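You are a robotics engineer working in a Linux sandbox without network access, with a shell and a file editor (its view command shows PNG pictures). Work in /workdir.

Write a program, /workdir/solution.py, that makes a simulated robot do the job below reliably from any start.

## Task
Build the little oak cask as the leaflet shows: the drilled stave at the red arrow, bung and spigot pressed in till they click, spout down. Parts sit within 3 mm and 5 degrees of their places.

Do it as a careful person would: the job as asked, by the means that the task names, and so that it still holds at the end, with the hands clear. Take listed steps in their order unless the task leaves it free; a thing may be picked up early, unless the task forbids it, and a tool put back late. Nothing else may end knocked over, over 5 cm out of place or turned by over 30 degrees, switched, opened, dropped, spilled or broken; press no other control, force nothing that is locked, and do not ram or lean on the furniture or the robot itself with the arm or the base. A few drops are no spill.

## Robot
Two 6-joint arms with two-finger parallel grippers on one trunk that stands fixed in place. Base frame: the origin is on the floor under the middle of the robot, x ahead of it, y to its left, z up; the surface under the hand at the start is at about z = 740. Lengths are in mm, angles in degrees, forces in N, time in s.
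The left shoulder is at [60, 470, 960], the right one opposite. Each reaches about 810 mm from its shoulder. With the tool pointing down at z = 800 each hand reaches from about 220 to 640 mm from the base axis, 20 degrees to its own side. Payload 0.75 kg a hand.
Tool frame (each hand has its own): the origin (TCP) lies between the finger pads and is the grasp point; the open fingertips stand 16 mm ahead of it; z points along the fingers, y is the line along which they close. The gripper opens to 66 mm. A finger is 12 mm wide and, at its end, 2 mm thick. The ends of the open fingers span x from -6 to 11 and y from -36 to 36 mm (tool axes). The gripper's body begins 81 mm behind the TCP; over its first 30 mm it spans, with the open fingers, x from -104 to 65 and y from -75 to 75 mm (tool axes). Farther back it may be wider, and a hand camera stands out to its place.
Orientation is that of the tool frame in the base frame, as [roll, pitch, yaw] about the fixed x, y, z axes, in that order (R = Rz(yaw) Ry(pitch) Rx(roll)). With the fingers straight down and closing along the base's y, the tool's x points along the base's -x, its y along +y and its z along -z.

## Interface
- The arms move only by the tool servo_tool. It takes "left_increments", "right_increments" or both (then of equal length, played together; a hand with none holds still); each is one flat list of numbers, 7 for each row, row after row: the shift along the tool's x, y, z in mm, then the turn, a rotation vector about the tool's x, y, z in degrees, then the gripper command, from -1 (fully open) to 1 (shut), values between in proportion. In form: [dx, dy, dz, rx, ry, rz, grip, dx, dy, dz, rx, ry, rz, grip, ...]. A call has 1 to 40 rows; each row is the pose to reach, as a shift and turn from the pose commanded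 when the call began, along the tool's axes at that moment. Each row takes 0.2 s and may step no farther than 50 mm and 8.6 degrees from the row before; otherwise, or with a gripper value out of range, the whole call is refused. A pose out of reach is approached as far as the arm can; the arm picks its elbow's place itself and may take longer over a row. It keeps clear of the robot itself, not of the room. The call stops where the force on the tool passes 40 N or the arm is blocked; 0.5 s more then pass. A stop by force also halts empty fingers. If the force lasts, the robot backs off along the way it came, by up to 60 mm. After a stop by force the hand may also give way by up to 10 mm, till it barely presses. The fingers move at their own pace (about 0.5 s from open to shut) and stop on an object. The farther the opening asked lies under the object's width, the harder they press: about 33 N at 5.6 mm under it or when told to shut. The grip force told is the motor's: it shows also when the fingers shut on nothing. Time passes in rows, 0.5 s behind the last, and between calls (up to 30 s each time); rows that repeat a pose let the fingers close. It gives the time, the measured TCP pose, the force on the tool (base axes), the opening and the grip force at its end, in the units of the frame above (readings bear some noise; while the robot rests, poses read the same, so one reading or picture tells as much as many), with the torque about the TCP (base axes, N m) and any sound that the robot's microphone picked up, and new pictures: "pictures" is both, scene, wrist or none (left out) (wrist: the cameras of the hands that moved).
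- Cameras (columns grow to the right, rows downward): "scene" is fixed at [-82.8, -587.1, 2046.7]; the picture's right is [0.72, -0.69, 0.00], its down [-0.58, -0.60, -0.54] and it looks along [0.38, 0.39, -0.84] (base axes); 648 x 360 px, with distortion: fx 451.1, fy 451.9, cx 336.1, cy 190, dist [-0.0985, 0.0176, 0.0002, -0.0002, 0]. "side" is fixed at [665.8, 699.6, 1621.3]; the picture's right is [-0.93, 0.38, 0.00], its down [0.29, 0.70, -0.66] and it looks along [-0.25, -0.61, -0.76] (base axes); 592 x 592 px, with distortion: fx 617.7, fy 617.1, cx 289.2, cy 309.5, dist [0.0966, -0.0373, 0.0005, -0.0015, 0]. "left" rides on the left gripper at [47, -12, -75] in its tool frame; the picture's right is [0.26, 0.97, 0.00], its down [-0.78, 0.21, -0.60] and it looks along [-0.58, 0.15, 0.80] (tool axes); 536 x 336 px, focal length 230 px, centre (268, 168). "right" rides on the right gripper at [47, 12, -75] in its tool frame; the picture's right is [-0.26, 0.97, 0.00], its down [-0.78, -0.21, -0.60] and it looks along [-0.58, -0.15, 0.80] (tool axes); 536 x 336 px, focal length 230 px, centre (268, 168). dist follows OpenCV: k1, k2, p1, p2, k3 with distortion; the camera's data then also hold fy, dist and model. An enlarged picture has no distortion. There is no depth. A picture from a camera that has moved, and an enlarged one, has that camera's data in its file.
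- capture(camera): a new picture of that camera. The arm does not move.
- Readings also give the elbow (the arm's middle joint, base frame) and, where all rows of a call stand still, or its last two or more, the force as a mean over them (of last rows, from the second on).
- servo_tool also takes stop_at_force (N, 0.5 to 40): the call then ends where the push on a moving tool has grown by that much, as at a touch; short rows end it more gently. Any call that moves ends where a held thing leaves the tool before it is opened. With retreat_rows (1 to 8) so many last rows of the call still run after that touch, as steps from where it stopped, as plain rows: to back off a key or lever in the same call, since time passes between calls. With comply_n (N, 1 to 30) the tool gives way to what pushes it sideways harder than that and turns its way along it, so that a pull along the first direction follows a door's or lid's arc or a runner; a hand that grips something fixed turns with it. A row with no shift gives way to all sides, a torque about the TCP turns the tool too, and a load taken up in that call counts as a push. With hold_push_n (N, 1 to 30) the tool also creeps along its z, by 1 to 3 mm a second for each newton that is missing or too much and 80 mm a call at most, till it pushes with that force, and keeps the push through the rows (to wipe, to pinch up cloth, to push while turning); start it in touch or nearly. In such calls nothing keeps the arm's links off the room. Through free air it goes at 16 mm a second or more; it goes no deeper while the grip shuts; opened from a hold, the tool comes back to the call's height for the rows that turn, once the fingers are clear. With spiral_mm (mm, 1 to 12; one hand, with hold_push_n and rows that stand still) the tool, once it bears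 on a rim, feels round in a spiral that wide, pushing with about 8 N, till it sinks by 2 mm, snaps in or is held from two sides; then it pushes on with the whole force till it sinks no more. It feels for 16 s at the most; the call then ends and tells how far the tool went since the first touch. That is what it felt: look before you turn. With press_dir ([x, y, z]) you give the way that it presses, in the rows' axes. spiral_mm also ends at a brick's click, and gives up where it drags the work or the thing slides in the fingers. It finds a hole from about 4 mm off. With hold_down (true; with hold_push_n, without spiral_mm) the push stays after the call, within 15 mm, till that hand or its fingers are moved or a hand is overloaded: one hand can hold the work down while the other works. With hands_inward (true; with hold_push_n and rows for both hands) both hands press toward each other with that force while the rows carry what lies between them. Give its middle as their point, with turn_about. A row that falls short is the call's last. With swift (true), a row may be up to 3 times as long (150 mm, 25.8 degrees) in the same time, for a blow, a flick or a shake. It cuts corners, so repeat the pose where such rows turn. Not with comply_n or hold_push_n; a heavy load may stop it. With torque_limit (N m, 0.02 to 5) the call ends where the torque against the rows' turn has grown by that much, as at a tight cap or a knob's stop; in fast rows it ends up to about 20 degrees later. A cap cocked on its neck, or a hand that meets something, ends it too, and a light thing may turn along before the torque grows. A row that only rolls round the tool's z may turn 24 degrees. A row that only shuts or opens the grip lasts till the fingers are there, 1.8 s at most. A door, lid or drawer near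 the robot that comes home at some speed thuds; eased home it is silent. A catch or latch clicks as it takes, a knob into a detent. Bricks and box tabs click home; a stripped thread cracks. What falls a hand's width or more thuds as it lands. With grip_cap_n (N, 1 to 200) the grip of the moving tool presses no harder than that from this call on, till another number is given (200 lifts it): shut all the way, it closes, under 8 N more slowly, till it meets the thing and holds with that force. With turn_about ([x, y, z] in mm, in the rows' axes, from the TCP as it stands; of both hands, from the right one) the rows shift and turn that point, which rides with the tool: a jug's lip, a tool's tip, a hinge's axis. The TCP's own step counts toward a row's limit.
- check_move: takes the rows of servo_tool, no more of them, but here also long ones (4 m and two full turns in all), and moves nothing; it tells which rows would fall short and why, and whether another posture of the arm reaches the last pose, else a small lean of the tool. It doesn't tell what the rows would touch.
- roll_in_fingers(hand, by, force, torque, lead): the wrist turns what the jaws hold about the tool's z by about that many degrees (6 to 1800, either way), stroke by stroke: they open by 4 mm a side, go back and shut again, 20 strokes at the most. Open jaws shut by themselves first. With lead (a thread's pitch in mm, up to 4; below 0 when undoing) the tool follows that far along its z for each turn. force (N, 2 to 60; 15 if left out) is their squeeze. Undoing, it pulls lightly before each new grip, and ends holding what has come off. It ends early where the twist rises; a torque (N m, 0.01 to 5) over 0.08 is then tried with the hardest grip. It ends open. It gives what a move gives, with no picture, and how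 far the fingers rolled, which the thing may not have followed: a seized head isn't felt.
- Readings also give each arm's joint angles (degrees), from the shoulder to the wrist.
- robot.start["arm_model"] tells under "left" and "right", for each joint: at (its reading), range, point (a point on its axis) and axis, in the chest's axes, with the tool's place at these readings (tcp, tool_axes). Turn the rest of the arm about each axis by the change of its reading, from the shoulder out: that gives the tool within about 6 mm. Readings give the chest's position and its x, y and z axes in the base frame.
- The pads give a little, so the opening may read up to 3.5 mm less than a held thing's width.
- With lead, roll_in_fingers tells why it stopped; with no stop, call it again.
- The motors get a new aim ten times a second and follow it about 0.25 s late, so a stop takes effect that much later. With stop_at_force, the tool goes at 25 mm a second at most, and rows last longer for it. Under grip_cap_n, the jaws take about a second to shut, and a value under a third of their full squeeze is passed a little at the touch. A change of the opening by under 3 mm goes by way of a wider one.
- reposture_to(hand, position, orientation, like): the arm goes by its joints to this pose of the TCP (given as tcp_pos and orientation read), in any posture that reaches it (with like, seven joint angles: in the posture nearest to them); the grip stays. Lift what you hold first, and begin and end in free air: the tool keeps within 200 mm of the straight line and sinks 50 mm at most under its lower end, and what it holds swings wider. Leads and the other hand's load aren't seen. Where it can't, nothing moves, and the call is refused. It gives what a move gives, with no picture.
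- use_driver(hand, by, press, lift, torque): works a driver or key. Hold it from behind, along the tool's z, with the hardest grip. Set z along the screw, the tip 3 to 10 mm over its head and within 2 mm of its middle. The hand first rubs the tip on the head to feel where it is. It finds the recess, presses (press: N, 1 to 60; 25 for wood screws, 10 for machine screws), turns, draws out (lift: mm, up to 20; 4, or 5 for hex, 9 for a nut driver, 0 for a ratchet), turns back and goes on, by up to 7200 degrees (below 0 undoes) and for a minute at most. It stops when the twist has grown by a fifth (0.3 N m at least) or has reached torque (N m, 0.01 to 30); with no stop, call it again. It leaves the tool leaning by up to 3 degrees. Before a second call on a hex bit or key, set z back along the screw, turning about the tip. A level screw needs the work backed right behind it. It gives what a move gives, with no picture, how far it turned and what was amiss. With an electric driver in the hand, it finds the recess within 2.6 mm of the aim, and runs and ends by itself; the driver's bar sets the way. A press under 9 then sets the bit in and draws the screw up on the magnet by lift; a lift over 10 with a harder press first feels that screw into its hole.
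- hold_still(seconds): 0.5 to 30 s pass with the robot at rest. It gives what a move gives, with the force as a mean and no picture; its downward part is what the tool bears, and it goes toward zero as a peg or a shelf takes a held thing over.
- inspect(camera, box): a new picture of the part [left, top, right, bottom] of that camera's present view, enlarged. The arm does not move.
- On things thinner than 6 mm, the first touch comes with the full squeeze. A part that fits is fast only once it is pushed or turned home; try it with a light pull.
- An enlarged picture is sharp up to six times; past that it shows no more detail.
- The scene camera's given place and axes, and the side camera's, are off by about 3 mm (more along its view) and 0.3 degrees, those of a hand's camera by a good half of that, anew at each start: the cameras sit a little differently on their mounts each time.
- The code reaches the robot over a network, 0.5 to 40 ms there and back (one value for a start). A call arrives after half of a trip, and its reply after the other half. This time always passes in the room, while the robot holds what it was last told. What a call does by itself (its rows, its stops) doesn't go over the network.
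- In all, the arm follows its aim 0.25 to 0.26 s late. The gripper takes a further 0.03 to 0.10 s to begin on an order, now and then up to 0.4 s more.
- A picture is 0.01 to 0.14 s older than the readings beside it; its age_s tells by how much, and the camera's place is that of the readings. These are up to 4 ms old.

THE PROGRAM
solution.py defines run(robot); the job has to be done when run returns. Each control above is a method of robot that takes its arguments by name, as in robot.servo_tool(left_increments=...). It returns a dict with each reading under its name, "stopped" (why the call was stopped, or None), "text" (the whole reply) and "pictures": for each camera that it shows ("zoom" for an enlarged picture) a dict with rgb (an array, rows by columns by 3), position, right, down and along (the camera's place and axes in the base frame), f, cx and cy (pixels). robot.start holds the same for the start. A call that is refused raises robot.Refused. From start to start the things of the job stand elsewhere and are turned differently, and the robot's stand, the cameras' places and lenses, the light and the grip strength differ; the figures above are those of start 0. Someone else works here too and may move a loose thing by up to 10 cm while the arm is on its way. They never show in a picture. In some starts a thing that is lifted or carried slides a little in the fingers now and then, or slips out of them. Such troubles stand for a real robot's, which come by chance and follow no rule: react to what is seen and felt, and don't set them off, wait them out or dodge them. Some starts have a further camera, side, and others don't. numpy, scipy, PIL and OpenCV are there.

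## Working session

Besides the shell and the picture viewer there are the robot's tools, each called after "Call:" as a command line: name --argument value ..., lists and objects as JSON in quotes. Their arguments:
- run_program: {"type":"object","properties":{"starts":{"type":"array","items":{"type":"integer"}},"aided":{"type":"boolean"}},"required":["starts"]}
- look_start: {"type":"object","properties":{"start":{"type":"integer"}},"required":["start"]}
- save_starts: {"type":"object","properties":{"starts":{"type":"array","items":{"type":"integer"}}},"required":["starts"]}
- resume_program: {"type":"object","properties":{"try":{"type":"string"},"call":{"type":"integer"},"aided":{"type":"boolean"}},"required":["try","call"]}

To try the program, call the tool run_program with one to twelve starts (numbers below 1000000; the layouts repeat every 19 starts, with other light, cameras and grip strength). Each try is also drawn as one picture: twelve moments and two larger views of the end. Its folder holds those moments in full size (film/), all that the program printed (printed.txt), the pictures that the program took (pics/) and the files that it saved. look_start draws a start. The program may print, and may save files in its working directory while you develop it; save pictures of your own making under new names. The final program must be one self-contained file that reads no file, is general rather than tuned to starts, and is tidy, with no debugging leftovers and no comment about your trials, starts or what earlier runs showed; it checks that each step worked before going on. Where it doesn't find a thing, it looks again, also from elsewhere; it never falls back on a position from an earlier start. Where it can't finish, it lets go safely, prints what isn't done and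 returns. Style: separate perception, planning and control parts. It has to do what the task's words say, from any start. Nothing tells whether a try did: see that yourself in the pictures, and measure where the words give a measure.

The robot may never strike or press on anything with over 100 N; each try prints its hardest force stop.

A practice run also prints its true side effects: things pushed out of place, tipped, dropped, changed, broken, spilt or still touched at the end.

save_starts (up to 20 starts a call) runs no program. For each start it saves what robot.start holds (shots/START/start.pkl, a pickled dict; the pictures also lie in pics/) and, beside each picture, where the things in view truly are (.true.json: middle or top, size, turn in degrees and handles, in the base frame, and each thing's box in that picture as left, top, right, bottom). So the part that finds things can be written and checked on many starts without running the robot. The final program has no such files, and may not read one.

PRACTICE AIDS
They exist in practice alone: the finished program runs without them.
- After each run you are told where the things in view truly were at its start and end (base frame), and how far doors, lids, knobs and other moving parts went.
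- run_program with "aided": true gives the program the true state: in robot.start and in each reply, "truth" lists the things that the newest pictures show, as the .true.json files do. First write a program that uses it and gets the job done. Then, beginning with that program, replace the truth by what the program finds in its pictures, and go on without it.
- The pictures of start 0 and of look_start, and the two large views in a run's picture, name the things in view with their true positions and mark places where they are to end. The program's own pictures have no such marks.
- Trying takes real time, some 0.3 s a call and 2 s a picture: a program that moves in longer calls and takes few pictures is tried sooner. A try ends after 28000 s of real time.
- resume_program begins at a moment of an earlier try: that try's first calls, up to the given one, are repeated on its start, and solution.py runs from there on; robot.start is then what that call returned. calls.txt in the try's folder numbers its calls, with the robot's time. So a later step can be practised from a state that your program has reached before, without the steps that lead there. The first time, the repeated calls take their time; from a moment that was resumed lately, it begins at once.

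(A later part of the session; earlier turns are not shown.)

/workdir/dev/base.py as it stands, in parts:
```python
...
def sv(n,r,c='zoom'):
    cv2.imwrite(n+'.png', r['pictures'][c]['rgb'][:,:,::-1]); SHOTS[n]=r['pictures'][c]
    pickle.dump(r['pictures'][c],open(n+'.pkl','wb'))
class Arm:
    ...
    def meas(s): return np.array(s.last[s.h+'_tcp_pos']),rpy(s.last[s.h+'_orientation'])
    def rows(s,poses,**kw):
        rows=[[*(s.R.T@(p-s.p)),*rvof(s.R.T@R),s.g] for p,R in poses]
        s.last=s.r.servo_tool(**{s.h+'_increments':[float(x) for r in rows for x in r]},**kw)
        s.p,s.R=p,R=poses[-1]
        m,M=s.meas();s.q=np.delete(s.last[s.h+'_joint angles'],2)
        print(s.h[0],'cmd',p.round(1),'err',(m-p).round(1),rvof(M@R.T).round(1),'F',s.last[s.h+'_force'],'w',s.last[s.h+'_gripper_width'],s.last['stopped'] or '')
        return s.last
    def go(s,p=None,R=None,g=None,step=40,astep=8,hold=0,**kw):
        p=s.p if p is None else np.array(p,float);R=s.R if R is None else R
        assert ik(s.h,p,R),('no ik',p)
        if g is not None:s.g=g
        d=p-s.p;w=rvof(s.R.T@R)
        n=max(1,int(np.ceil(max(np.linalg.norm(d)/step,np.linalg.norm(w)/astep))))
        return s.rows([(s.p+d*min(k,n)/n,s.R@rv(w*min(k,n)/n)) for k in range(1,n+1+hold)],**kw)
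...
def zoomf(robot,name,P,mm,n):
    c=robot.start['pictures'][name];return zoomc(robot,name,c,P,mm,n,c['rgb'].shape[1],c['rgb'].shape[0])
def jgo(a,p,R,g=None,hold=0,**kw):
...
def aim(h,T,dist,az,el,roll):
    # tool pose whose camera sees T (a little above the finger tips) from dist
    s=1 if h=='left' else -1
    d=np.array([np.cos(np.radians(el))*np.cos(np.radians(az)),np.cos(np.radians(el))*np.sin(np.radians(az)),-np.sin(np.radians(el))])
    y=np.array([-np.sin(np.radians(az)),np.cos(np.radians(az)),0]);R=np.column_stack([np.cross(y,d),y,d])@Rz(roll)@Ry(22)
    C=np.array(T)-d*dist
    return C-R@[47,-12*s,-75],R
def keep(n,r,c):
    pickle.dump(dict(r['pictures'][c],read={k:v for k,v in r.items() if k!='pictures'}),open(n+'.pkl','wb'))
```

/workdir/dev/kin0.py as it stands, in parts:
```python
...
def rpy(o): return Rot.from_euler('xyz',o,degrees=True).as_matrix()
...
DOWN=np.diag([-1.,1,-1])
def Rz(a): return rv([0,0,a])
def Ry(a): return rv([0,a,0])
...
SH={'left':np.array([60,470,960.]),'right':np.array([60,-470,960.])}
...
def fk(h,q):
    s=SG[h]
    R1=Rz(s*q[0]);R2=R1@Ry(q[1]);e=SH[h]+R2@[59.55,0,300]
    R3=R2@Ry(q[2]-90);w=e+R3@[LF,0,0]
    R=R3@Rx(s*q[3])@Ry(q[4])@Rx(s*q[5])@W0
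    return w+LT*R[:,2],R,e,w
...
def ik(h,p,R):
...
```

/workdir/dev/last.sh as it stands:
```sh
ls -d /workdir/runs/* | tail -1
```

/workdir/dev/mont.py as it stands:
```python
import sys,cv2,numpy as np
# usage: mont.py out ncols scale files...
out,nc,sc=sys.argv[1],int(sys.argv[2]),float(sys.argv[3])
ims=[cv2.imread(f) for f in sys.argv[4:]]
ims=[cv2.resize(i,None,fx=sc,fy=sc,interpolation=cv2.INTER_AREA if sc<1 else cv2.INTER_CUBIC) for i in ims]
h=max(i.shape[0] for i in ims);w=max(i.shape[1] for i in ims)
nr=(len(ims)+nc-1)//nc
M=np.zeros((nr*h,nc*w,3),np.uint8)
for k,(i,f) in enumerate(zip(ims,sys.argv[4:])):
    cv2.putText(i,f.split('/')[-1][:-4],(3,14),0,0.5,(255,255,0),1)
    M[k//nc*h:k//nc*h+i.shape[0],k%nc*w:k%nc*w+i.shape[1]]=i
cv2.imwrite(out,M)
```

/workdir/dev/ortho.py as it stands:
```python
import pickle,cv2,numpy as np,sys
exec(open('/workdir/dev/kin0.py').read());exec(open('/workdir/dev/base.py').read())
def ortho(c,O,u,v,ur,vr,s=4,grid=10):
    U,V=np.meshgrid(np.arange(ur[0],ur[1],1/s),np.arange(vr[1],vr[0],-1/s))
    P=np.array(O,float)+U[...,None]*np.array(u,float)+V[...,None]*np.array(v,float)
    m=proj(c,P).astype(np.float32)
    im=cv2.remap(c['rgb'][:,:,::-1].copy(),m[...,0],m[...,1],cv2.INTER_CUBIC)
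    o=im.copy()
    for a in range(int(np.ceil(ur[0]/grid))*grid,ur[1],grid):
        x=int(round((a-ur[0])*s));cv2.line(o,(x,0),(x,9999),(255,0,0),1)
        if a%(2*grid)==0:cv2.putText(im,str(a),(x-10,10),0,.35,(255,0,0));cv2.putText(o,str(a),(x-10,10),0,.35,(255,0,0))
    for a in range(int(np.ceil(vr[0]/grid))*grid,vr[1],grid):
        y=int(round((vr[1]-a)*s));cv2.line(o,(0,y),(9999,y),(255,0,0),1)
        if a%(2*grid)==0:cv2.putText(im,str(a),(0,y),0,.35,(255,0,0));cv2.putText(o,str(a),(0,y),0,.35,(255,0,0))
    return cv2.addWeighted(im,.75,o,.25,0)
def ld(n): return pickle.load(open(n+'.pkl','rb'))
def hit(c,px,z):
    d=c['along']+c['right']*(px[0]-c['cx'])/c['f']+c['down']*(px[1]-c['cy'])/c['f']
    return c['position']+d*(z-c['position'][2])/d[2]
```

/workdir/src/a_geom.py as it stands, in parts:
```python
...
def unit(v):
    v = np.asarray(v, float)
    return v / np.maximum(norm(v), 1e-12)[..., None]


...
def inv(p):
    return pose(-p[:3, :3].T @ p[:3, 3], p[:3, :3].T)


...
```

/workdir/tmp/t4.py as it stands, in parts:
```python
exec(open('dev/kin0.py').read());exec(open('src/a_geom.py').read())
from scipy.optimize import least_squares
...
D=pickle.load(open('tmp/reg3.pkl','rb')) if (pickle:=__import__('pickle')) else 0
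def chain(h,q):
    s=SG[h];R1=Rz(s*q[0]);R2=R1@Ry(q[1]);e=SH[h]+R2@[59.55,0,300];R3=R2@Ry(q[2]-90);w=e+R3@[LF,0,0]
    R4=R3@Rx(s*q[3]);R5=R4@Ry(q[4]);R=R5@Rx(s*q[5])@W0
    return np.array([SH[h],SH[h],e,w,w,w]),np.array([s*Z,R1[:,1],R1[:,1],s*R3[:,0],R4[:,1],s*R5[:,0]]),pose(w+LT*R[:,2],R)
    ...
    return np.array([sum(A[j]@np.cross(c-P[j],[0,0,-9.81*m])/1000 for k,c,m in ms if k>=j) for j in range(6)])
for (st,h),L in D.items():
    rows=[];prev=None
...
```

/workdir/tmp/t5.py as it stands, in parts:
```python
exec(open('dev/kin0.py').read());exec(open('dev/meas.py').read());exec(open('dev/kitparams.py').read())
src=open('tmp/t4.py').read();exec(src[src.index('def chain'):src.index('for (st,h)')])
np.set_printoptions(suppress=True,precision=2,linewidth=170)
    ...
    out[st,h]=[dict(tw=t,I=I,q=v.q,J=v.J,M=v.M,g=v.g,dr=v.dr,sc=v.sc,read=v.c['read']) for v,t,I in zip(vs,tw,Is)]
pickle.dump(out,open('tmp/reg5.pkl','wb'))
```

```bash
cd /workdir; cat > tmp/t6.py <<'E'
exec(open('dev/kin0.py').read());exec(open('dev/meas.py').read())
src=open('tmp/t4.py').read();exec(src[src.index('def chain'):src.index('for (st,h)')])
np.set_printoptions(suppress=True,precision=2,linewidth=170)
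D=pickle.load(open('tmp/reg5.pkl','rb'))
for (st,h),L in D.items():
  print(st,h,'sig',np.sqrt(np.diag(np.linalg.inv(L[0]['I']))))
  for name in ['','g','d','w','l','s','c','gdw','gdl','gdc','gdwlsc']:
    As=[];pr=None
    for r in L:
        P,A,T=chain(h,r['q']);J=r['J'];a=[r['M'],J];p=[1/2]*3+[1/.25]*3+[1/3]*6
        if 'g' in name:a.append(J*r['g']);p+=[1]*6
        if 'd' in name:a.append(J*r['dr']);p+=[1]*6
        if 's' in name:a.append(J*np.tanh(r['g']/.03));p+=[1]*6
        if 'w' in name:
            W=np.eye(6);W[:3,3:]=np.radians(np.cross(np.eye(3),T[:3,3]-SH[h]).T);a.append(W);p+=[1/5]*3+[1]*3
        if 'l' in name:a.append(np.r_[np.c_[unit(P[2]-P[1]),unit(P[3]-P[2])],np.zeros((3,2))]);p+=[1/5]*2
        if 'c' in name:a+=[J*np.sin(np.radians(r['q'])),J*np.cos(np.radians(r['q']))];p+=[1]*12
        As.append(np.hstack(a))
    w=np.ones(len(L));pr=np.array(p)
    for k in range(10):
        x=np.linalg.solve(sum(a*A.T@r['I']@A for a,A,r in zip(w,As,L))+np.diag(pr**2),sum(a*A.T@r['I']@r['tw'] for a,A,r in zip(w,As,L)))
        e=np.array([r['tw']-A@x for A,r in zip(As,L)]);c=np.array([t@r['I']@t for t,r in zip(e,L)]);w=1/(1+c/20)
    print('  ',name.ljust(7),'chi',np.percentile(c,[25,50,75]).round(0),np.median(np.abs(e),0))
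  print(x[:42].reshape(-1,6))
E
python3 tmp/t6.py
```

```text
0 left sig [1.82 1.34 1.53 0.18 0.35 0.13]
           chi [24. 38. 55.] [0.9  2.14 1.19 0.35 0.3  0.38]
   g       chi [15. 32. 51.] [1.7  1.78 1.27 0.33 0.28 0.35]
   d       chi [11. 19. 36.] [1.49 1.76 1.47 0.22 0.26 0.22]
   w       chi [18. 31. 54.] [0.65 1.91 0.68 0.3  0.22 0.3 ]
   l       chi [18. 33. 59.] [1.87 1.72 1.14 0.32 0.39 0.36]
   s       chi [20. 36. 57.] [1.49 2.17 1.23 0.34 0.31 0.36]
   c       chi [12. 27. 56.] [2.02 1.98 1.14 0.3  0.3  0.25]
   gdw     chi [ 9. 17. 30.] [1.16 1.33 0.78 0.27 0.18 0.2 ]
   gdl     chi [ 9. 18. 37.] [1.96 1.56 1.06 0.24 0.3  0.18]
   gdc     chi [ 9. 14. 29.] [1.84 1.6  1.11 0.24 0.24 0.18]
   gdwlsc  chi [ 7. 13. 26.] [0.93 1.4  0.92 0.29 0.16 0.19]
[[ 1.27 -0.35 -1.13 -0.12 -0.12  0.02]
 [-0.88  0.18  1.79  1.42  0.91 -2.1 ]
 [ 0.    0.04 -0.7   0.39  0.57  0.14]
 [-0.07 -0.08 -0.18 -0.15 -0.07 -0.3 ]
 [ 0.    0.02  0.2  -0.03 -0.04  0.15]
 [-1.16  3.94  1.56 -0.85 -0.04  0.1 ]
 [-0.54  2.87  0.13 -0.47  0.53 -0.12]]
0 right sig [1.34 1.46 2.29 0.24 0.35 0.28]
           chi [17. 31. 56.] [2.57 1.36 1.25 0.3  0.5  0.44]
   g       chi [15. 27. 51.] [1.8  1.89 1.17 0.36 0.36 0.45]
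   d       chi [10. 19. 32.] [2.05 1.33 1.17 0.24 0.34 0.25]
   w       chi [13. 23. 55.] [0.88 0.99 1.41 0.28 0.26 0.35]
   l       chi [16. 30. 53.] [2.48 1.39 1.48 0.33 0.44 0.45]
   s       chi [13. 27. 43.] [2.2  1.6  1.18 0.34 0.4  0.42]
   c       chi [13. 26. 44.] [1.51 1.91 0.96 0.39 0.34 0.42]
   gdw     chi [ 7. 13. 26.] [0.7  0.85 1.14 0.17 0.19 0.17]
   gdl     chi [11. 16. 28.] [1.6  1.92 1.35 0.34 0.27 0.26]
   gdc     chi [11. 16. 26.] [1.61 1.74 1.17 0.31 0.3  0.26]
   gdwlsc  chi [ 7. 11. 20.] [0.97 0.85 0.82 0.18 0.24 0.19]
[[-2.44  1.18  0.66 -0.06 -0.03 -0.  ]
 [ 0.35  0.5   0.36 -4.52 -1.88  3.31]
 [ 0.    0.01 -0.19 -0.35  0.79 -0.01]
 [-0.05 -0.04 -0.05 -0.16 -0.04 -0.35]
 [ 0.    0.06  0.04 -0.11 -0.1  -0.05]
 [-3.38  4.59  5.08  0.07 -0.46  0.48]
 [-3.38 -1.52  0.3  -0.13 -0.25 -1.36]]
17 left sig [1.69 1.67 1.69 0.23 0.35 0.16]
           chi [ 8. 14. 21.] [3.08 1.68 1.87 0.26 0.66 0.09]
   g       chi [ 4. 10. 21.] [2.82 1.79 2.13 0.24 0.7  0.11]
   d       chi [ 6. 10. 21.] [3.12 1.64 2.1  0.27 0.71 0.1 ]
   w       chi [2. 4. 7.] [0.64 0.92 1.   0.11 0.17 0.09]
   l       chi [ 4.  6. 13.] [2.   1.16 1.51 0.14 0.41 0.13]
   s       chi [ 7. 14. 22.] [3.   1.69 1.89 0.29 0.65 0.1 ]
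   c       chi [ 4.  9. 22.] [2.65 1.73 1.88 0.27 0.69 0.13]
   gdw     chi [2. 3. 5.] [0.56 0.77 0.84 0.1  0.16 0.06]
   gdl     chi [ 3.  6. 11.] [2.05 1.17 1.47 0.13 0.45 0.12]
   gdc     chi [ 4.  9. 21.] [2.77 1.71 1.99 0.28 0.72 0.12]
   gdwlsc  chi [1. 2. 5.] [0.41 0.67 0.86 0.11 0.16 0.07]
[[-0.55 -1.79  2.14 -0.03  0.02  0.04]
 [ 1.79  0.29  0.36 -3.43  2.72 -1.37]
 [ 0.   -0.    0.02  0.64  0.39 -0.  ]
 [ 0.01 -0.02 -0.02 -0.03 -0.04 -0.02]
 [ 0.    0.03  0.04 -0.01 -0.02  0.08]
 [ 7.65 -4.75  3.37 -0.52  0.1   1.05]
 [-2.04  0.73  0.14  0.15 -0.49 -0.12]]
17 right sig [1.57 1.31 2.39 0.25 0.34 0.28]
           chi [3. 4. 6.] [2.13 0.78 1.05 0.18 0.39 0.1 ]
   g       chi [2. 3. 5.] [1.72 0.89 1.04 0.17 0.36 0.08]
   d       chi [3. 4. 5.] [1.96 0.83 0.94 0.2  0.4  0.06]
   w       chi [1. 2. 3.] [0.57 0.61 0.61 0.15 0.09 0.08]
   l       chi [2. 3. 4.] [1.27 0.61 0.72 0.14 0.24 0.08]
   s       chi [3. 4. 6.] [2.08 0.85 1.07 0.18 0.39 0.09]
   c       chi [2. 3. 5.] [1.61 0.84 1.07 0.17 0.36 0.1 ]
   gdw     chi [1. 1. 2.] [0.59 0.73 0.51 0.11 0.1  0.05]
   gdl     chi [1. 2. 3.] [1.36 0.72 0.81 0.14 0.25 0.06]
   gdc     chi [2. 3. 3.] [1.54 0.94 0.99 0.14 0.37 0.09]
   gdwlsc  chi [1. 1. 2.] [0.56 0.68 0.61 0.13 0.1  0.08]
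[[-0.19  0.7  -0.3   0.04 -0.16 -0.04]
 [ 0.87  0.07  0.92 -0.81  0.34 -3.82]
 [ 0.    0.01 -0.09  0.11  0.2  -0.03]
 [ 0.01 -0.   -0.01 -0.05 -0.01 -0.08]
 [ 0.    0.01  0.1  -0.04  0.   -0.02]
 [ 3.09  0.8   2.44  0.36 -0.18 -0.58]
 [ 0.23 -0.28 -0.13  0.01 -0.19 -0.17]]
```

```bash
cd /workdir; cat dev/kin0.py dev/base.py > solution.py; cat >> solution.py <<'E'
def run(robot):
    import builtins
    t0=time.time()
    R=Arm(robot,'right');L=Arm(robot,'left')
    log=open('log.txt','w');pr=builtins.print
    builtins.print=lambda *a:pr(*a,file=log,flush=True)
    rec=[]
    def qm(a): return min(ik(a.h,*a.meas()),key=lambda q:np.abs(q-a.q).max())
    jgo(R,[450,-100,950],Rz(45)@Ry(-25)@DOWN)
    q0=min(ik('right',R.p,R.R),key=lambda q:np.abs(q-R.q).max())
    for j in range(6):
        for d in [2.5,0,.3,.6,.9,1.2,1.5,1.8,1.5,1.2,.9,.6,.3,0,-.3,-2.5,0]:
            q=q0.copy();q[j]+=d;r=R.rows([fk('right',q)[:2]]*(2 if abs(d)>2 or d==0 else 1))
            rec.append((j,d,q,qm(R),r['right_force'],r['right_wrist_torque']))
    for k in range(3):
        r=robot.hold_still(seconds=1);R.last=r;rec.append((9,k,q,qm(R),r['right_force'],r['right_wrist_torque']))
    pickle.dump(rec,open('rec.pkl','wb'))
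    pr(time.time()-t0)
    # gripper pictures
    for g in (-1,0,.7,1):
        r=R.go(g=g,hold=2,pictures='wrist');keep(f'fing_r{g}',r,'right');pr(g,r['right_gripper_width'],r['right_finger_force'])
    R.go(g=-1)
    jgo(L,[400,170,1080],Rz(-45)@Ry(-60)@DOWN)
    T=np.array([400,170,1080])-60*L.R[:,2]
    for k,(az,el,dist) in enumerate([(80,0,330),(60,35,330),(110,-20,330),(45,-25,300)]):
        p,M=aim('right',T,dist,az,el,0)
        if ik('right',p,M):
            r=jgo(R,p,M,hold=1,pictures='wrist');keep(f'grip{k}',r,'right');sv(f'g{k}',r,'right')
    zoomf(robot,'side',T,300,'gs0');zoomf(robot,'scene',T,300,'gs1')
    jgo(R,[400,-150,1000],Rz(45)@Ry(-45)@DOWN)
    jgo(L,[552,224,1000],Rz(-90)@DOWN,g=-.3)
    r=L.go([552,224,905],pictures='wrist');sv('h0',r,'left');zoomf(robot,'side',[552,224,930],200,'h1')
    r=L.go(g=1,hold=2,pictures='wrist');sv('h2',r,'left');pr(r['text'])
    L.go([552,224,1050],step=20)
    r=jgo(L,[430,120,1100],Rz(-45)@DOWN,pictures='wrist');sv('h3',r,'left')
    T=np.array([430,120,1030])
    for k,yaw in enumerate([-120,-75,-30,15,60,105]):
        L.go(R=Rz(yaw)@DOWN)
        p,M=aim('right',T,190,57,[10,-15,25][k%3],90)
        if ik('right',p,M):
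            r=jgo(R,p,M,hold=1,pictures='wrist');keep(f'st{k}',r,'right');sv(f't{k}',r,'right')
    pr(time.time()-t0)
E
```

```text
(no output)
```

Call:
run_program --starts '[0]'

```text
start 0: the program crashed; ended at 113 s after 122 calls; force stops 0; side effects: cask stave is still touched; picture: runs/008_start0/film.png
truly, at the start (base frame, mm): tap stave middle [447.0, 170.0, 836.0], turned -90.0 degrees; oak stave middle [474.0, 140.0, 776.0], turned -72.0 degrees; oak stave middle [507.0, 350.0, 758.0], turned -176.0 degrees; oak stave middle [672.0, 308.0, 755.0], turned -89.0 degrees; oak stave middle [552.0, 224.0, 836.0], turned -90.0 degrees; oak stave middle [628.0, 254.0, 763.0], turned 154.0 degrees; oak stave middle [639.0, 70.0, 753.0], turned 31.0 degrees; oak stave middle [397.0, 364.0, 756.0], turned 121.0 degrees; oak stave middle [412.0, 404.0, 764.0], turned -169.0 degrees; oak stave middle [460.0, 228.0, 774.0], turned 80.0 degrees; iron hoop middle [566.0, -406.0, 760.0], turned 19.0 degrees; steel hoop middle [359.0, -115.0, 758.0], turned 96.0 degrees; brass hoop middle [355.0, -335.0, 758.0], turned -30.0 degrees; charred stick middle [358.0, 223.0, 813.0], turned -90.0 degrees; cask lid middle [600.0, -199.0, 766.0], turned -16.0 degrees; cork bung middle [321.0, 145.0, 764.0], turned -43.0 degrees
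truly, at the end (base frame, mm): tap stave middle [447.0, 170.0, 836.0], turned -90.0 degrees; oak stave middle [474.0, 140.0, 776.0], turned -72.0 degrees; oak stave middle [507.0, 350.0, 758.0], turned -176.0 degrees; oak stave middle [672.0, 308.0, 755.0], turned -89.0 degrees; oak stave middle [552.0, 224.0, 836.0], turned -90.0 degrees; oak stave middle [628.0, 254.0, 763.0], turned 154.0 degrees; oak stave middle [639.0, 70.0, 753.0], turned 31.0 degrees; oak stave middle [397.0, 364.0, 756.0], turned 121.0 degrees; oak stave middle [412.0, 404.0, 764.0], turned -169.0 degrees; oak stave middle [460.0, 228.0, 774.0], turned 80.0 degrees; iron hoop middle [566.0, -406.0, 760.0], turned 19.0 degrees; steel hoop middle [359.0, -115.0, 758.0], turned 96.0 degrees; brass hoop middle [355.0, -335.0, 758.0], turned -30.0 degrees; charred stick middle [358.0, 223.0, 813.0], turned -90.0 degrees; cask lid middle [600.0, -199.0, 766.0], turned -16.0 degrees; cork bung middle [321.0, 145.0, 764.0], turned -43.0 degrees
124.3106849193573
-1 65.6 0.0
0 32.9 0.1
0.7 9.9 0.0
1 0.2 25.4
clock: 113.0
left_tcp_pos: [554.6, 224.2, 900.9]
left_orientation: [-179.5, -0.2, 90.2]
left_force: [2.1, -1.0, 0.8]
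left_mean force: [3.04, -1.41, 1.0]
left_wrist_torque: [-0.04, 0.0, -0.02]
left_gripper_width: 10.7
left_finger_force: 33.2
left_joint angles: [26.4, 45.4, 0.0, 49.9, 0.0, 85.2, -63.4]
left_elbow: [291.9, 353.4, 1130.5]
right_tcp_pos: [399.0, -149.8, 997.7]
right_orientation: [179.8, 45.1, -134.9]
right_force: [5.1, 2.1, -1.2]
right_mean force: [3.67, 2.92, -1.07]
right_wrist_torque: [0.0, -0.05, 0.02]
right_gripper_width: 65.5
right_finger_force: 0.2
right_joint angles: [42.5, -1.6, 0.0, 115.7, 5.8, 21.0, -7.3]
right_elbow: [95.8, -433.2, 1264.9]
left joints allow a turn about the tool's z of: [110.0, -230.0]
chest position: [-0.0, 0.2, 959.9]
chest axes: [[1.0, 0.0, 0.0], [0.0, 1.0, 0.0], [0.0, 0.0, 1.0]]
Traceback (most recent call last):
  File "solution.py", line 128, in run
    L.go([552,224,1050],step=20)
  File "solution.py", line 61, in go
    assert ik(s.h,p,R),('no ik',p)
AssertionError: ('no ik', array([ 552.,  224., 1050.]))
```

```bash
cd $(sh /workdir/dev/last.sh); python3 - <<'E'
import pickle,numpy as np
np.set_printoptions(suppress=True,precision=2,linewidth=200)
rec=pickle.load(open('rec.pkl','rb'))
print([r[1] for r in rec[:17]])
for j in range(6):
    print(j,np.array([r[3][j]-r[2][j] for r in rec if r[0]==j]))
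for r in rec[16::17]+rec[-3:]:print(r[0],r[3]-r[2],r[4],r[5])
E
tail -n 30 log.txt | cut -c1-140; python3 ../../dev/mont.py ../../tmp/m.png 4 0.9 g?.png gs?.png h?.png t?.png
```

```text
[2.5, 0, 0.3, 0.6, 0.9, 1.2, 1.5, 1.8, 1.5, 1.2, 0.9, 0.6, 0.3, 0, -0.3, -2.5, 0]
0 [ 0.05 -0.01 -0.31 -0.24 -0.24 -0.32 -0.3  -0.32  0.03  0.22  0.21  0.2   0.32  0.38  0.24  0.07  0.01]
1 [-0.12  0.93  0.68  0.34  0.05 -0.28 -0.57 -0.7  -0.36 -0.1   0.17  0.56  0.83  0.94  0.97  0.79 -0.68]
2 [ 0.23  0.74  0.33  0.07  0.21 -0.07  0.07 -0.13  0.06  0.3   0.29  0.47  0.47  0.36  0.6   0.69 -0.49]
3 [ 0.29  0.3  -0.06  0.22 -0.16  0.12 -0.18  0.09  0.43  0.72  0.76  0.52  0.46  0.4   0.33  0.51  0.18]
4 [ 0.05  0.35  0.19 -0.23 -0.08 -0.23 -0.13  0.09  0.2   0.35  0.52  0.44  0.18  0.35  0.26  0.44 -0.03]
5 [-0.4   0.18 -0.16 -0.58 -0.32 -0.2  -0.48 -0.78 -0.48 -0.11 -0.18  0.12  0.19  0.56  0.86 -0.08 -0.43]
0 [ 0.01  0.22  0.27  0.27 -0.18  0.  ] [-1.5, -2.1, -0.3] [0.01, -0.03, -0.06]
1 [-0.01 -0.68  0.21  0.07 -0.53  0.14] [1.0, -0.1, 2.0] [-0.11, 0.11, 0.05]
2 [-0.04 -0.29 -0.49  0.26  0.09 -0.11] [1.4, 0.8, 1.9] [0.01, -0.01, 0.02]
3 [ 0.01 -0.21  0.18  0.18  0.14 -0.19] [-2.3, -2.1, -1.6] [0.04, -0.06, 0.0]
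4 [ 0.01 -0.15 -0.01  0.48 -0.03 -0.22] [0.1, 0.3, 0.8] [0.07, -0.08, 0.03]
5 [-0.02 -0.13  0.25  0.2  -0.31 -0.43] [0.6, 0.6, 1.0] [-0.06, 0.09, 0.04]
9 [-0.02 -0.12  0.27  0.2  -0.34 -0.43] [0.9, 0.9, 1.0] [-0.08, 0.12, 0.06]
9 [-0.01 -0.13  0.3   0.19 -0.37 -0.42] [1.8, 0.1, 0.4] [-0.07, 0.11, 0.03]
9 [-0.02 -0.14  0.33  0.2  -0.39 -0.43] [0.4, -0.5, 0.4] [-0.05, 0.07, 0.04]
r cmd [ 450. -100.  950.] err [-0.7  0.9  1.4] [ 0.3 -0.   0.3] F [1.0, -0.1, 0.8] w 65.6 
r cmd [ 450. -100.  950.] err [-0.6  0.9  1. ] [ 0.5  0.  -0.2] F [3.0, 2.5, 1.9] w 65.6 
r cmd [ 450. -100.  950.] err [-0.5  0.6  0.6] [ 0.4 -0.   0. ] F [3.1, 2.2, 1.5] w 65.6 
r cmd [ 450. -100.  950.] err [-0.6  0.7  0.5] [ 0.3 -0.   0.4] F [2.4, 2.8, 0.5] w 65.6 
r cmd [ 450. -100.  950.] err [-0.5  0.4  0.5] [ 0.2 -0.1  0.2] F [1.3, -0.7, 1.4] w 65.6 
r cmd [ 450. -100.  950.] err [-0.2  0.3  0.4] [ 0.2 -0.2  0.1] F [2.4, 2.1, 1.2] w 65.6 
r cmd [ 450. -100.  950.] err [-0.9  0.9  0.4] [0.3 0.  0.3] F [-0.3, 0.1, 0.1] w 65.6 
r cmd [ 450. -100.  950.] err [-0.9  0.9  0.4] [ 0.3 -0.1  0.6] F [-0.2, 0.2, 0.7] w 65.6 
r cmd [ 450. -100.  950.] err [-0.9  0.9  0.3] [0.3 0.  0.3] F [0.9, -0.2, 0.3] w 65.6 
r cmd [ 450. -100.  950.] err [-1.2  1.1  0.4] [ 0.5  0.2 -0. ] F [-0.1, 0.1, 0.4] w 65.6 
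r cmd [ 450. -100.  950.] err [-1.   0.9  0.4] [ 0.5  0.2 -0. ] F [-0.1, 0.1, 0.7] w 65.6 
r cmd [ 450. -100.  950.] err [-1.   0.9  0.3] [ 0.5  0.2 -0.3] F [-0.1, 0.4, 0.4] w 65.6 
r cmd [ 450. -100.  950.] err [-0.7  0.6  0.3] [ 0.5  0.2 -0.3] F [-0.3, 0.3, 0.7] w 65.6 
r cmd [ 450. -100.  950.] err [-0.5  0.3  0.2] [ 0.4  0.1 -0.5] F [-0.1, 0.3, -0.4] w 65.6 
r cmd [ 450. -100.  950.] err [-0.5  0.3  0.1] [ 0.5  0.2 -0.8] F [0.0, 1.2, 0.0] w 65.6 
r cmd [ 450. -100.  950.] err [-1.   0.9  0.2] [ 0.5  0.2 -0.1] F [-0.1, 0.5, 1.0] w 65.6 
r cmd [ 450. -100.  950.] err [-0.3  0.1  0.1] [ 0.1 -0.1  0.3] F [0.6, 0.6, 1.0] w 65.6 
r cmd [ 450. -100.  950.] err [-0.4 -0.  -0.4] [ 0.1 -0.1  0.3] F [0.3, 0.1, 0.5] w 65.6 
r cmd [ 450. -100.  950.] err [-0.6  0.2 -0.7] [ 0.2 -0.1  0.2] F [0.0, 0.1, -0.2] w 32.9 
r cmd [ 450. -100.  950.] err [-0.8  0.3 -0.7] [ 0.2 -0.1  0.2] F [-0.2, -0.1, -0.1] w 9.9 
r cmd [ 450. -100.  950.] err [-0.8  0.3 -0.8] [ 0.2 -0.1  0.2] F [0.1, 0.4, 0.1] w 0.2 
r cmd [ 450. -100.  950.] err [-1.   0.4 -0.8] [ 0.3 -0.   0.2] F [1.1, 0.1, 0.4] w 65.5 
l cmd [ 400.  170. 1080.] err [ 1.6  0.6 -2.4] [0.5 0.6 0.5] F [5.0, -4.0, 1.3] w 66.0 
r cmd [ 332.9  -34.5 1125.5] err [ 1.9 -1.1 -5.5] [-0.3  0.4  0. ] F [4.3, 4.5, 1.1] w 65.5 
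r cmd [ 454.4   -8.6 1041.5] err [ 1.2 -3.5  2.2] [ 0.   0.4 -0.2] F [-8.4, -5.5, 0.2] w 65.5 
r cmd [ 230.7   57.2 1034.1] err [ 3.5  1.7 -9. ] [-1.2 -0.4 -0.1] F [1.3, 6.4, -2.1] w 65.5 
r cmd [ 400. -150. 1000.] err [-1.   2.4 -1.4] [0.6 0.2 0.4] F [4.2, 2.9, 0.1] w 65.5 
l cmd [ 552.  224. 1000.] err [ 2.5 -1.5 -0.1] [-0.3  0.4  0.4] F [-9.7, 4.4, -2.4] w 42.8 
l cmd [552. 224. 905.] err [ 2.7  0.  -3.7] [0.2 0.5 0.3] F [7.0, -2.9, 1.3] w 42.8 
l cmd [552. 224. 905.] err [ 2.6  0.2 -4.1] [0.2 0.5 0.2] F [2.1, -1.0, 0.8] w 10.7 [ WARN:0@0.089] global loadsave.cpp:275 findDecoder imread_('t?.png'): can't open/read file: check file path/integrity
Traceback (most recent call last):
  File "/workdir/runs/008_start0/../../dev/mont.py", line 5, in <module>
    ims=[cv2.resize(i,None,fx=sc,fy=sc,interpolation=cv2.INTER_AREA if sc<1 else cv2.INTER_CUBIC) for i in ims]
         ~~~~~~~~~~^^^^^^^^^^^^^^^^^^^^^^^^^^^^^^^^^^^^^^^^^^^^^^^^^^^^^^^^^^^^^^^^^^^^^^^^^^^^^^
cv2.error: OpenCV(4.12.0) /io/opencv/modules/imgproc/src/resize.cpp:4208: error: (-215:Assertion failed) !ssize.empty() in function 'resize'
```

View /workdir/tmp/m.png

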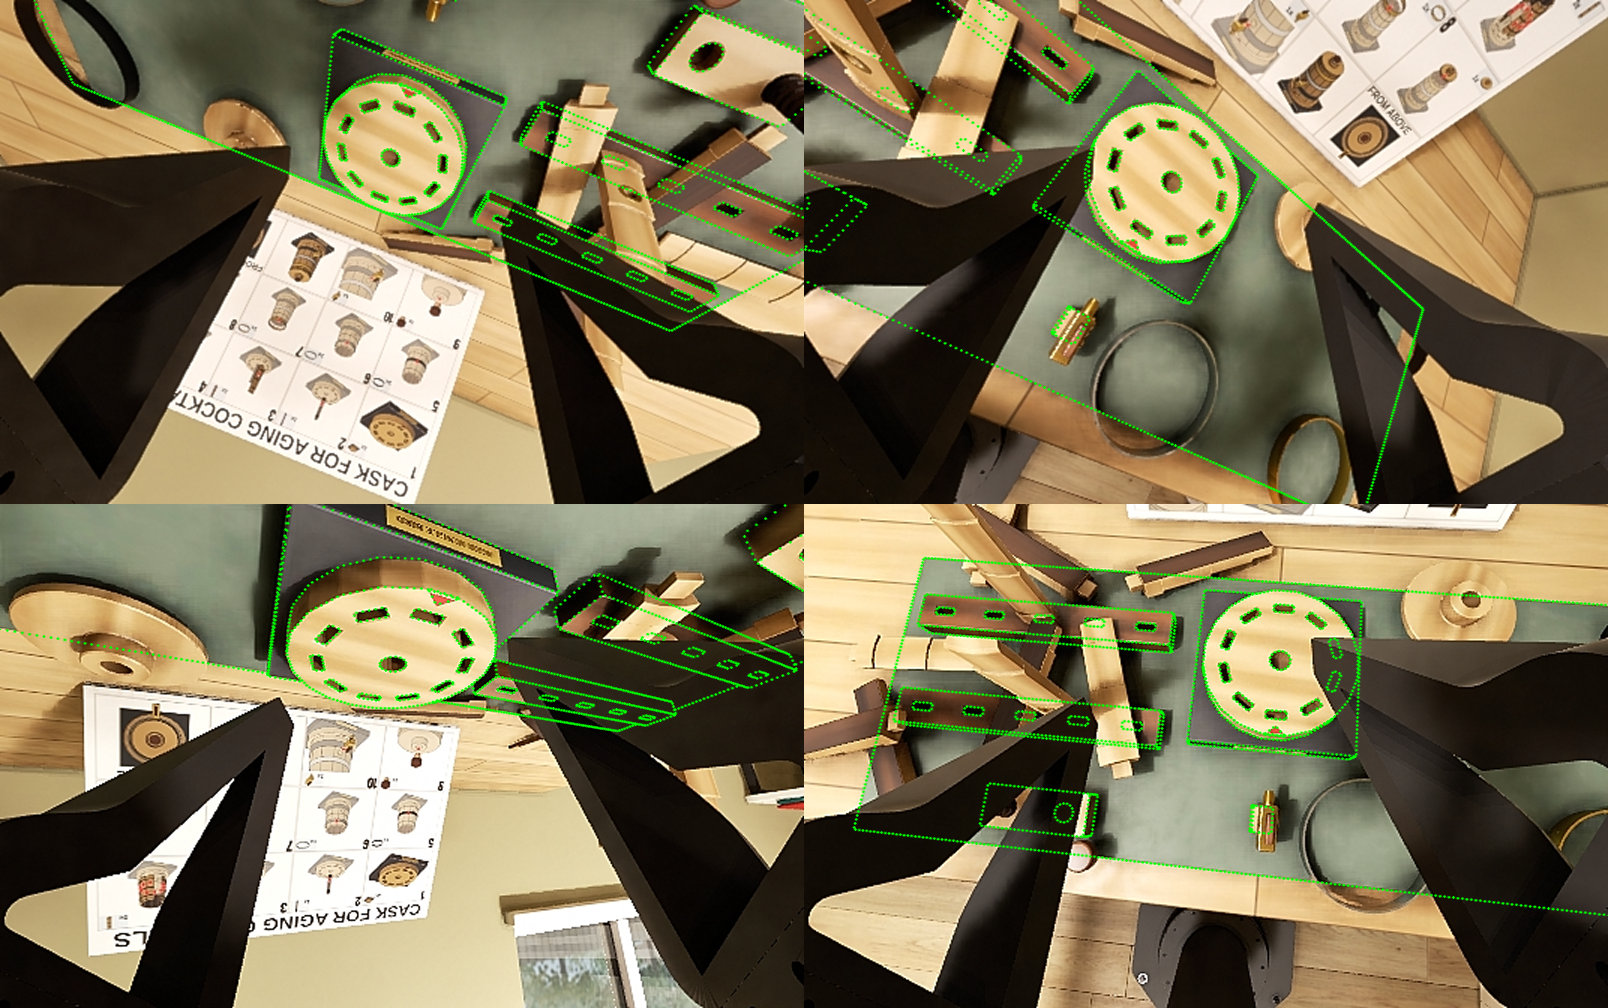

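```bash
cd $(sh /workdir/dev/last.sh); rm ../../tmp/m.png; python3 ../../dev/mont.py ../../tmp/m.png 4 0.85 g?.png h0.png gs?.png h1.png h2.png
```

```text
(no output)
```

View /workdir/tmp/m.png

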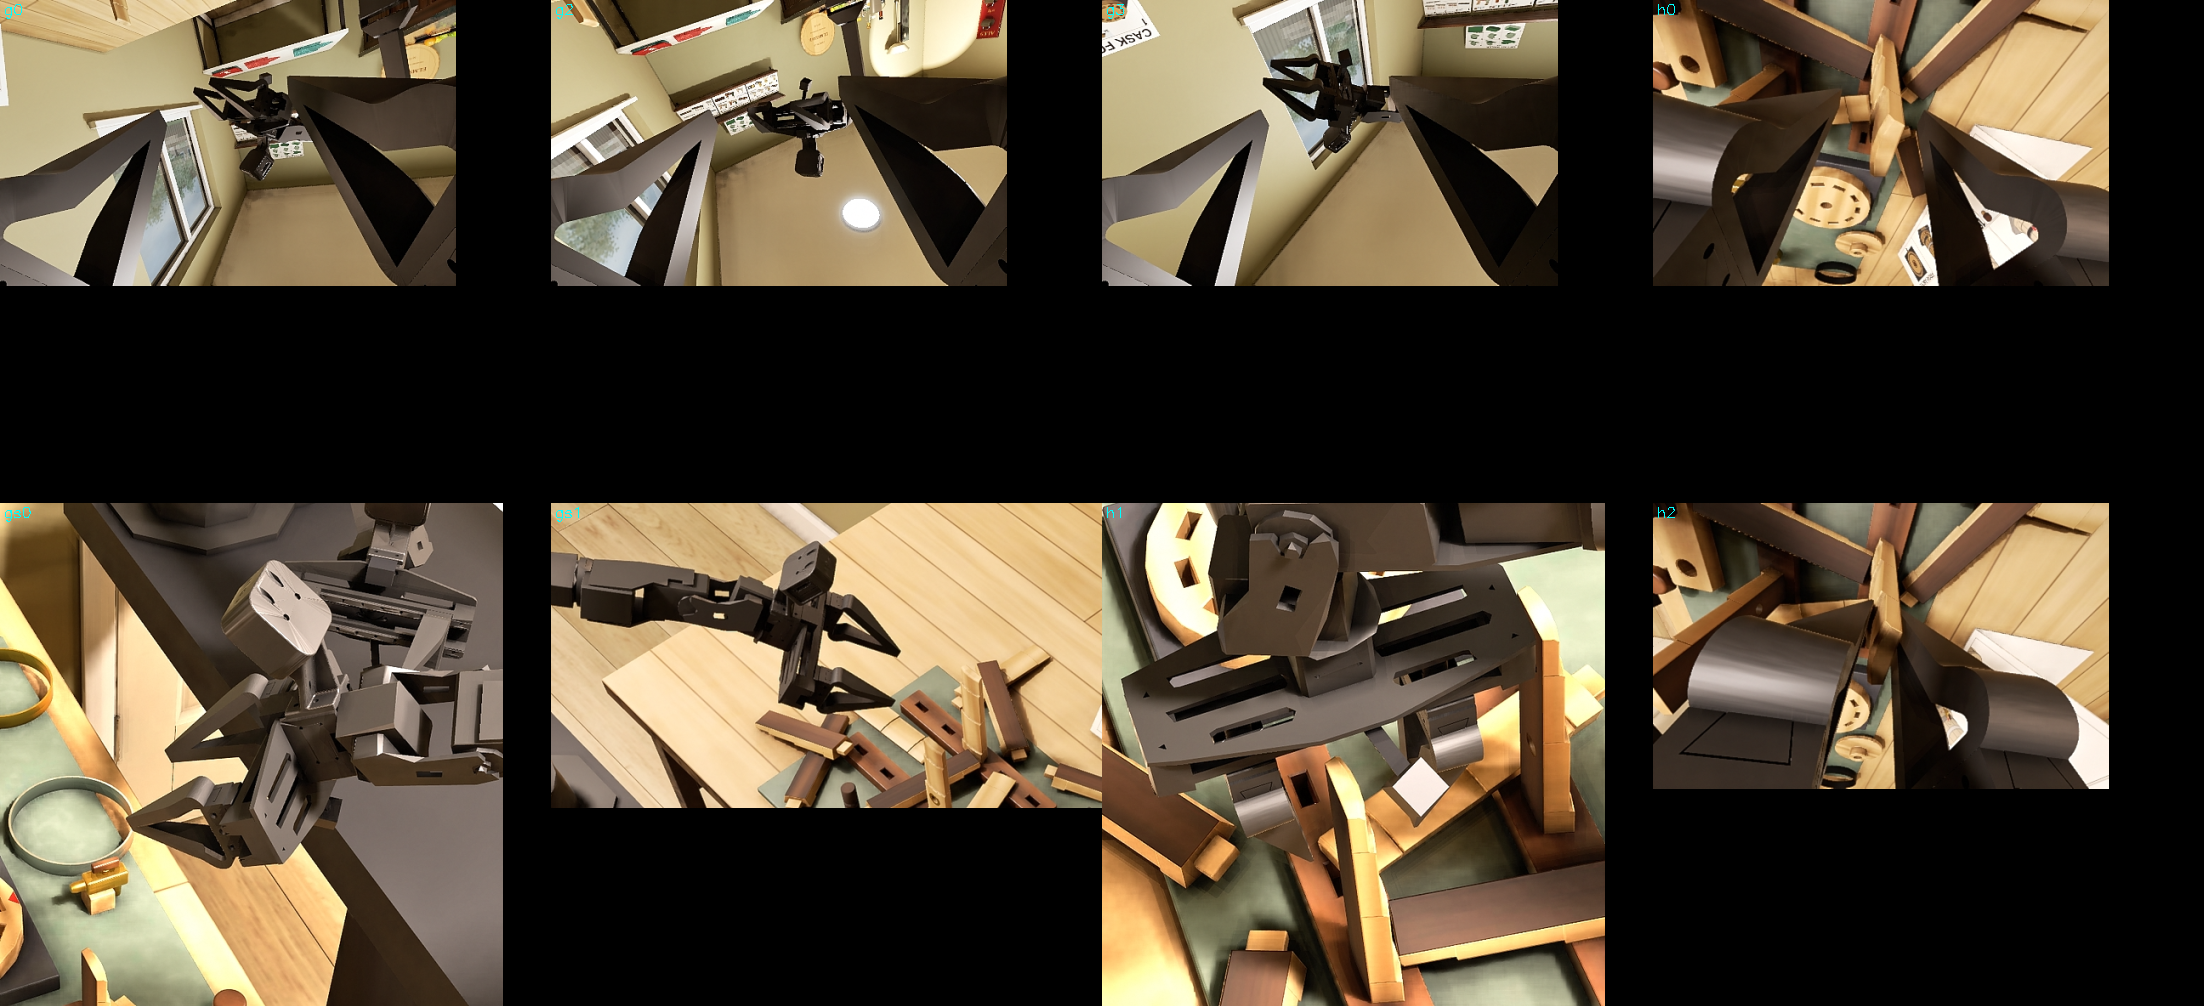

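```bash
cd /workdir; python3 - <<'E'
import pickle,cv2,numpy as np
ims=[]
for g in ['-1','0','0.7']:
    c=pickle.load(open(f'runs/008_start0/fing_r{g}.pkl','rb'));im=(255*(c['rgb'][:,:,::-1]/255.)**.5).astype(np.uint8)
    ims.append(cv2.resize(im,None,fx=2,fy=2,interpolation=cv2.INTER_CUBIC))
c=pickle.load(open(f'runs/008_start0/grip2.pkl','rb'));im=(255*(c['rgb'][:,:,::-1]/255.)**.5).astype(np.uint8)
ims.append(cv2.resize(im,None,fx=2,fy=2,interpolation=cv2.INTER_CUBIC))
cv2.imwrite('tmp/m.png',np.vstack([np.hstack(ims[:2]),np.hstack(ims[2:])]))
E
```

```text
(no output)
```

View /workdir/tmp/m.png

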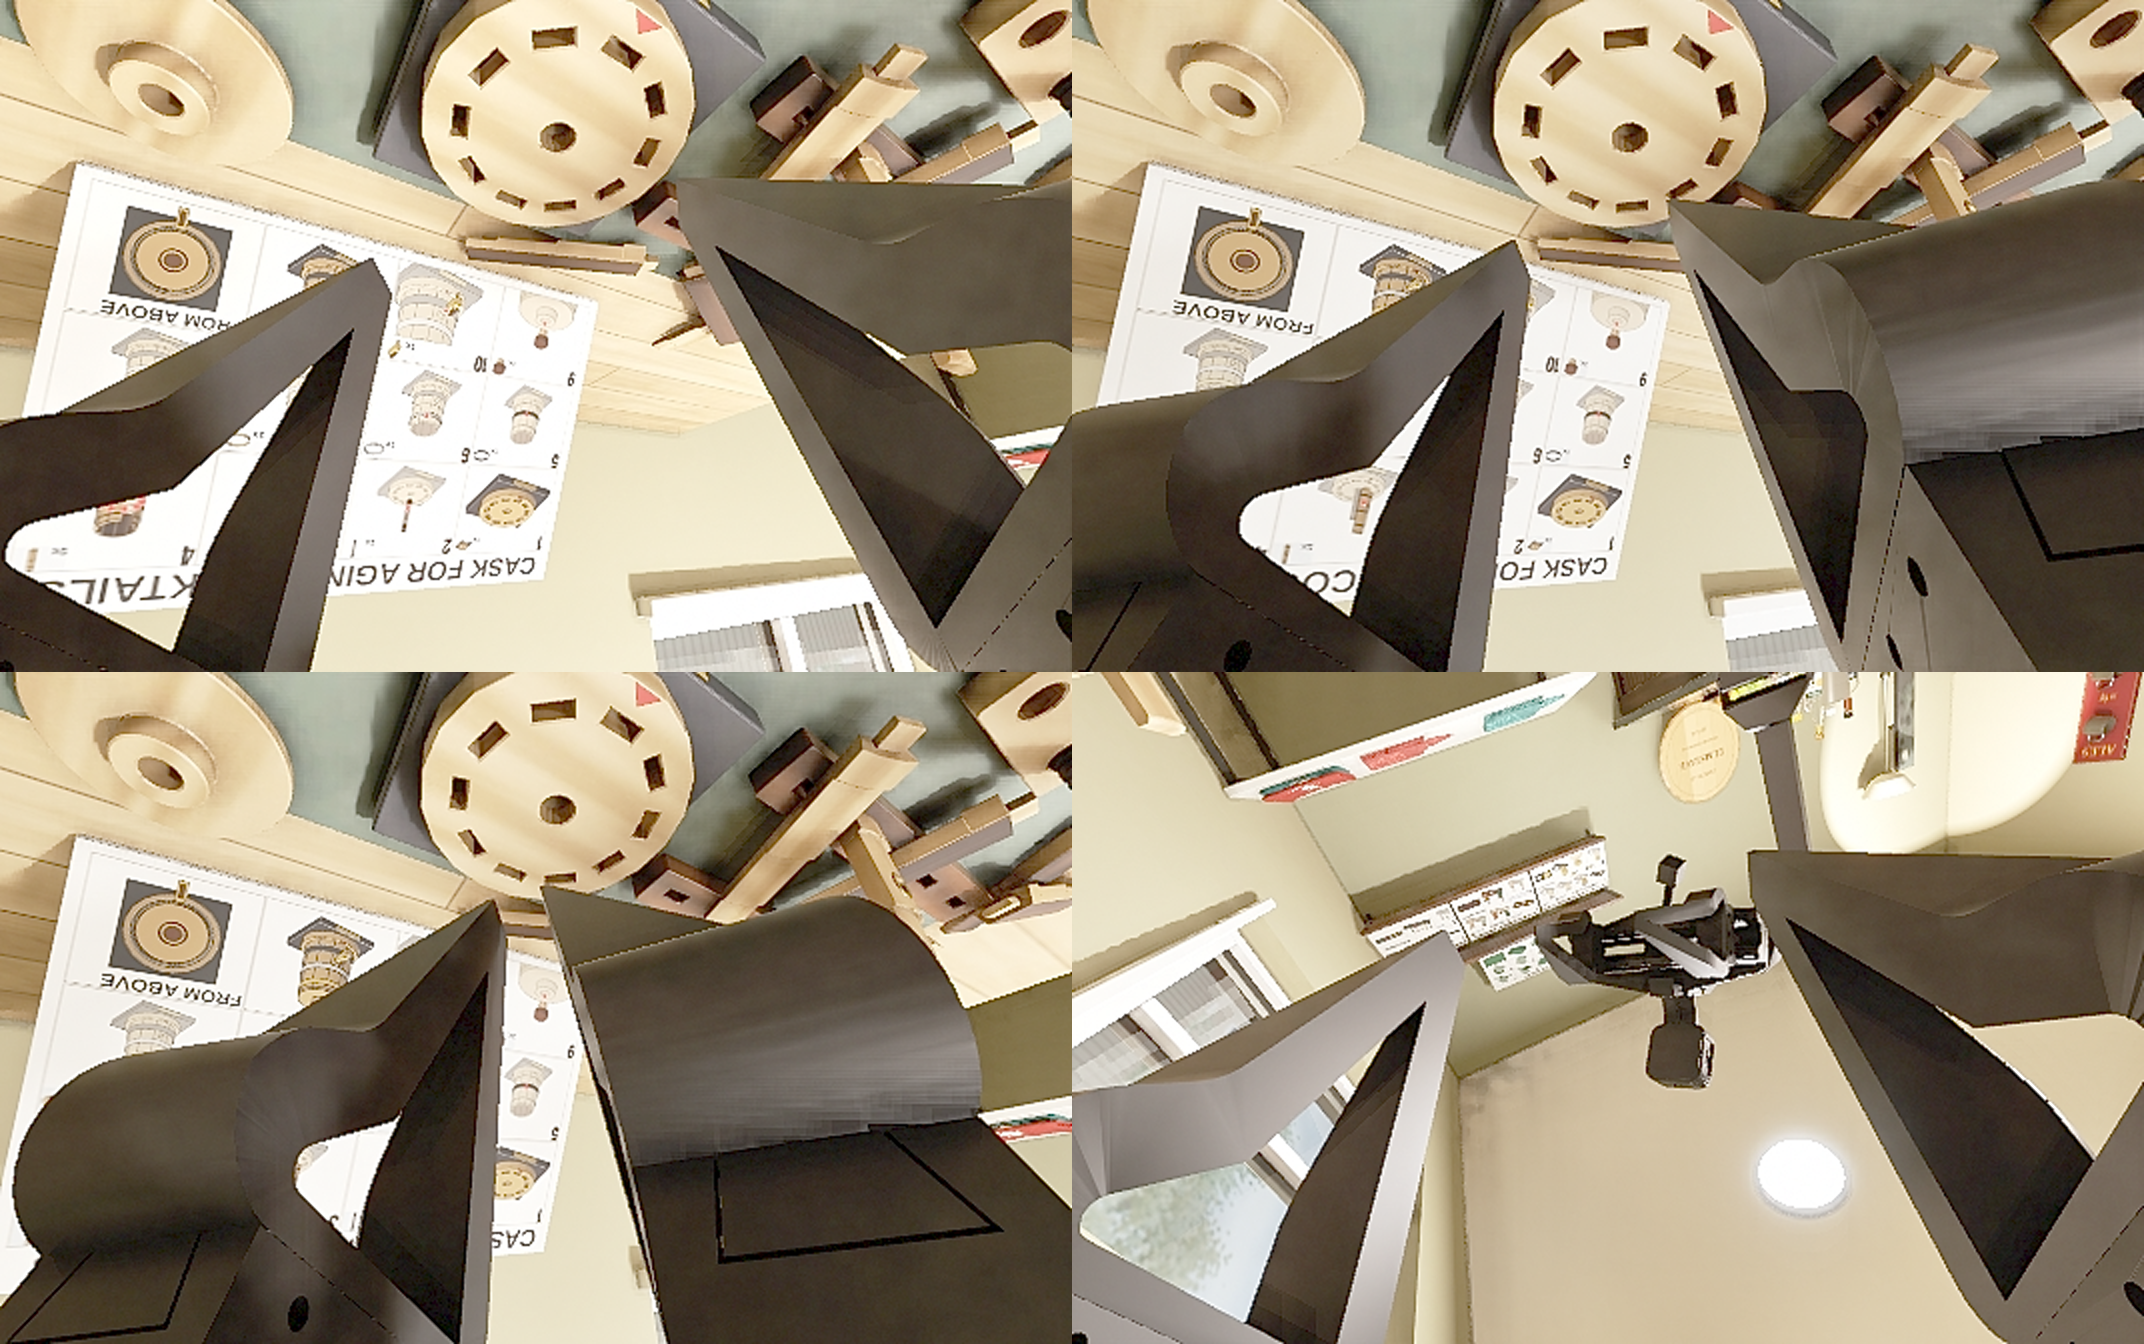

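```bash
cd /workdir; python3 - <<'E'
exec(open('dev/ortho.py').read())
c=ld('runs/008_start0/grip2');r=c['read'];p=np.array(r['right_tcp_pos']);R=rpy(r['right_orientation'])
c['rgb']=(255*(c['rgb']/255.)**.5).astype(np.uint8)
a=ortho(c,p-32.8*R[:,1],R[:,2],R[:,0],(-90,30),(-40,40),5);b=ortho(c,p+32.8*R[:,1],R[:,2],R[:,0],(-90,30),(-40,40),5)
p=np.array(r['left_tcp_pos']);R=rpy(r['left_orientation'])
c2=ld('runs/008_start0/gs1');c2['rgb']=(255*(c2['rgb']/255.)**.6).astype(np.uint8)
c3=ld('runs/008_start0/gs0')
print(R.T@(c2['position']-p),R.T@(c3['position']-p),R.T@(c['position']-p))
d=ortho(c2,p,R[:,2],R[:,1],(-210,30),(-100,100),2.5,10)
e=ortho(c3,p,R[:,2],R[:,1],(-210,30),(-100,100),2.5,10)
cv2.imwrite('tmp/m.png',np.vstack([np.hstack([a,b]),np.hstack([d,e])]))
E
```

```text
[-927.7206793  -880.72151986 -334.76665852] [-375.3858275   562.18694625 -434.29243372] [ -50.07511469 -137.13144525  238.33369383]
```

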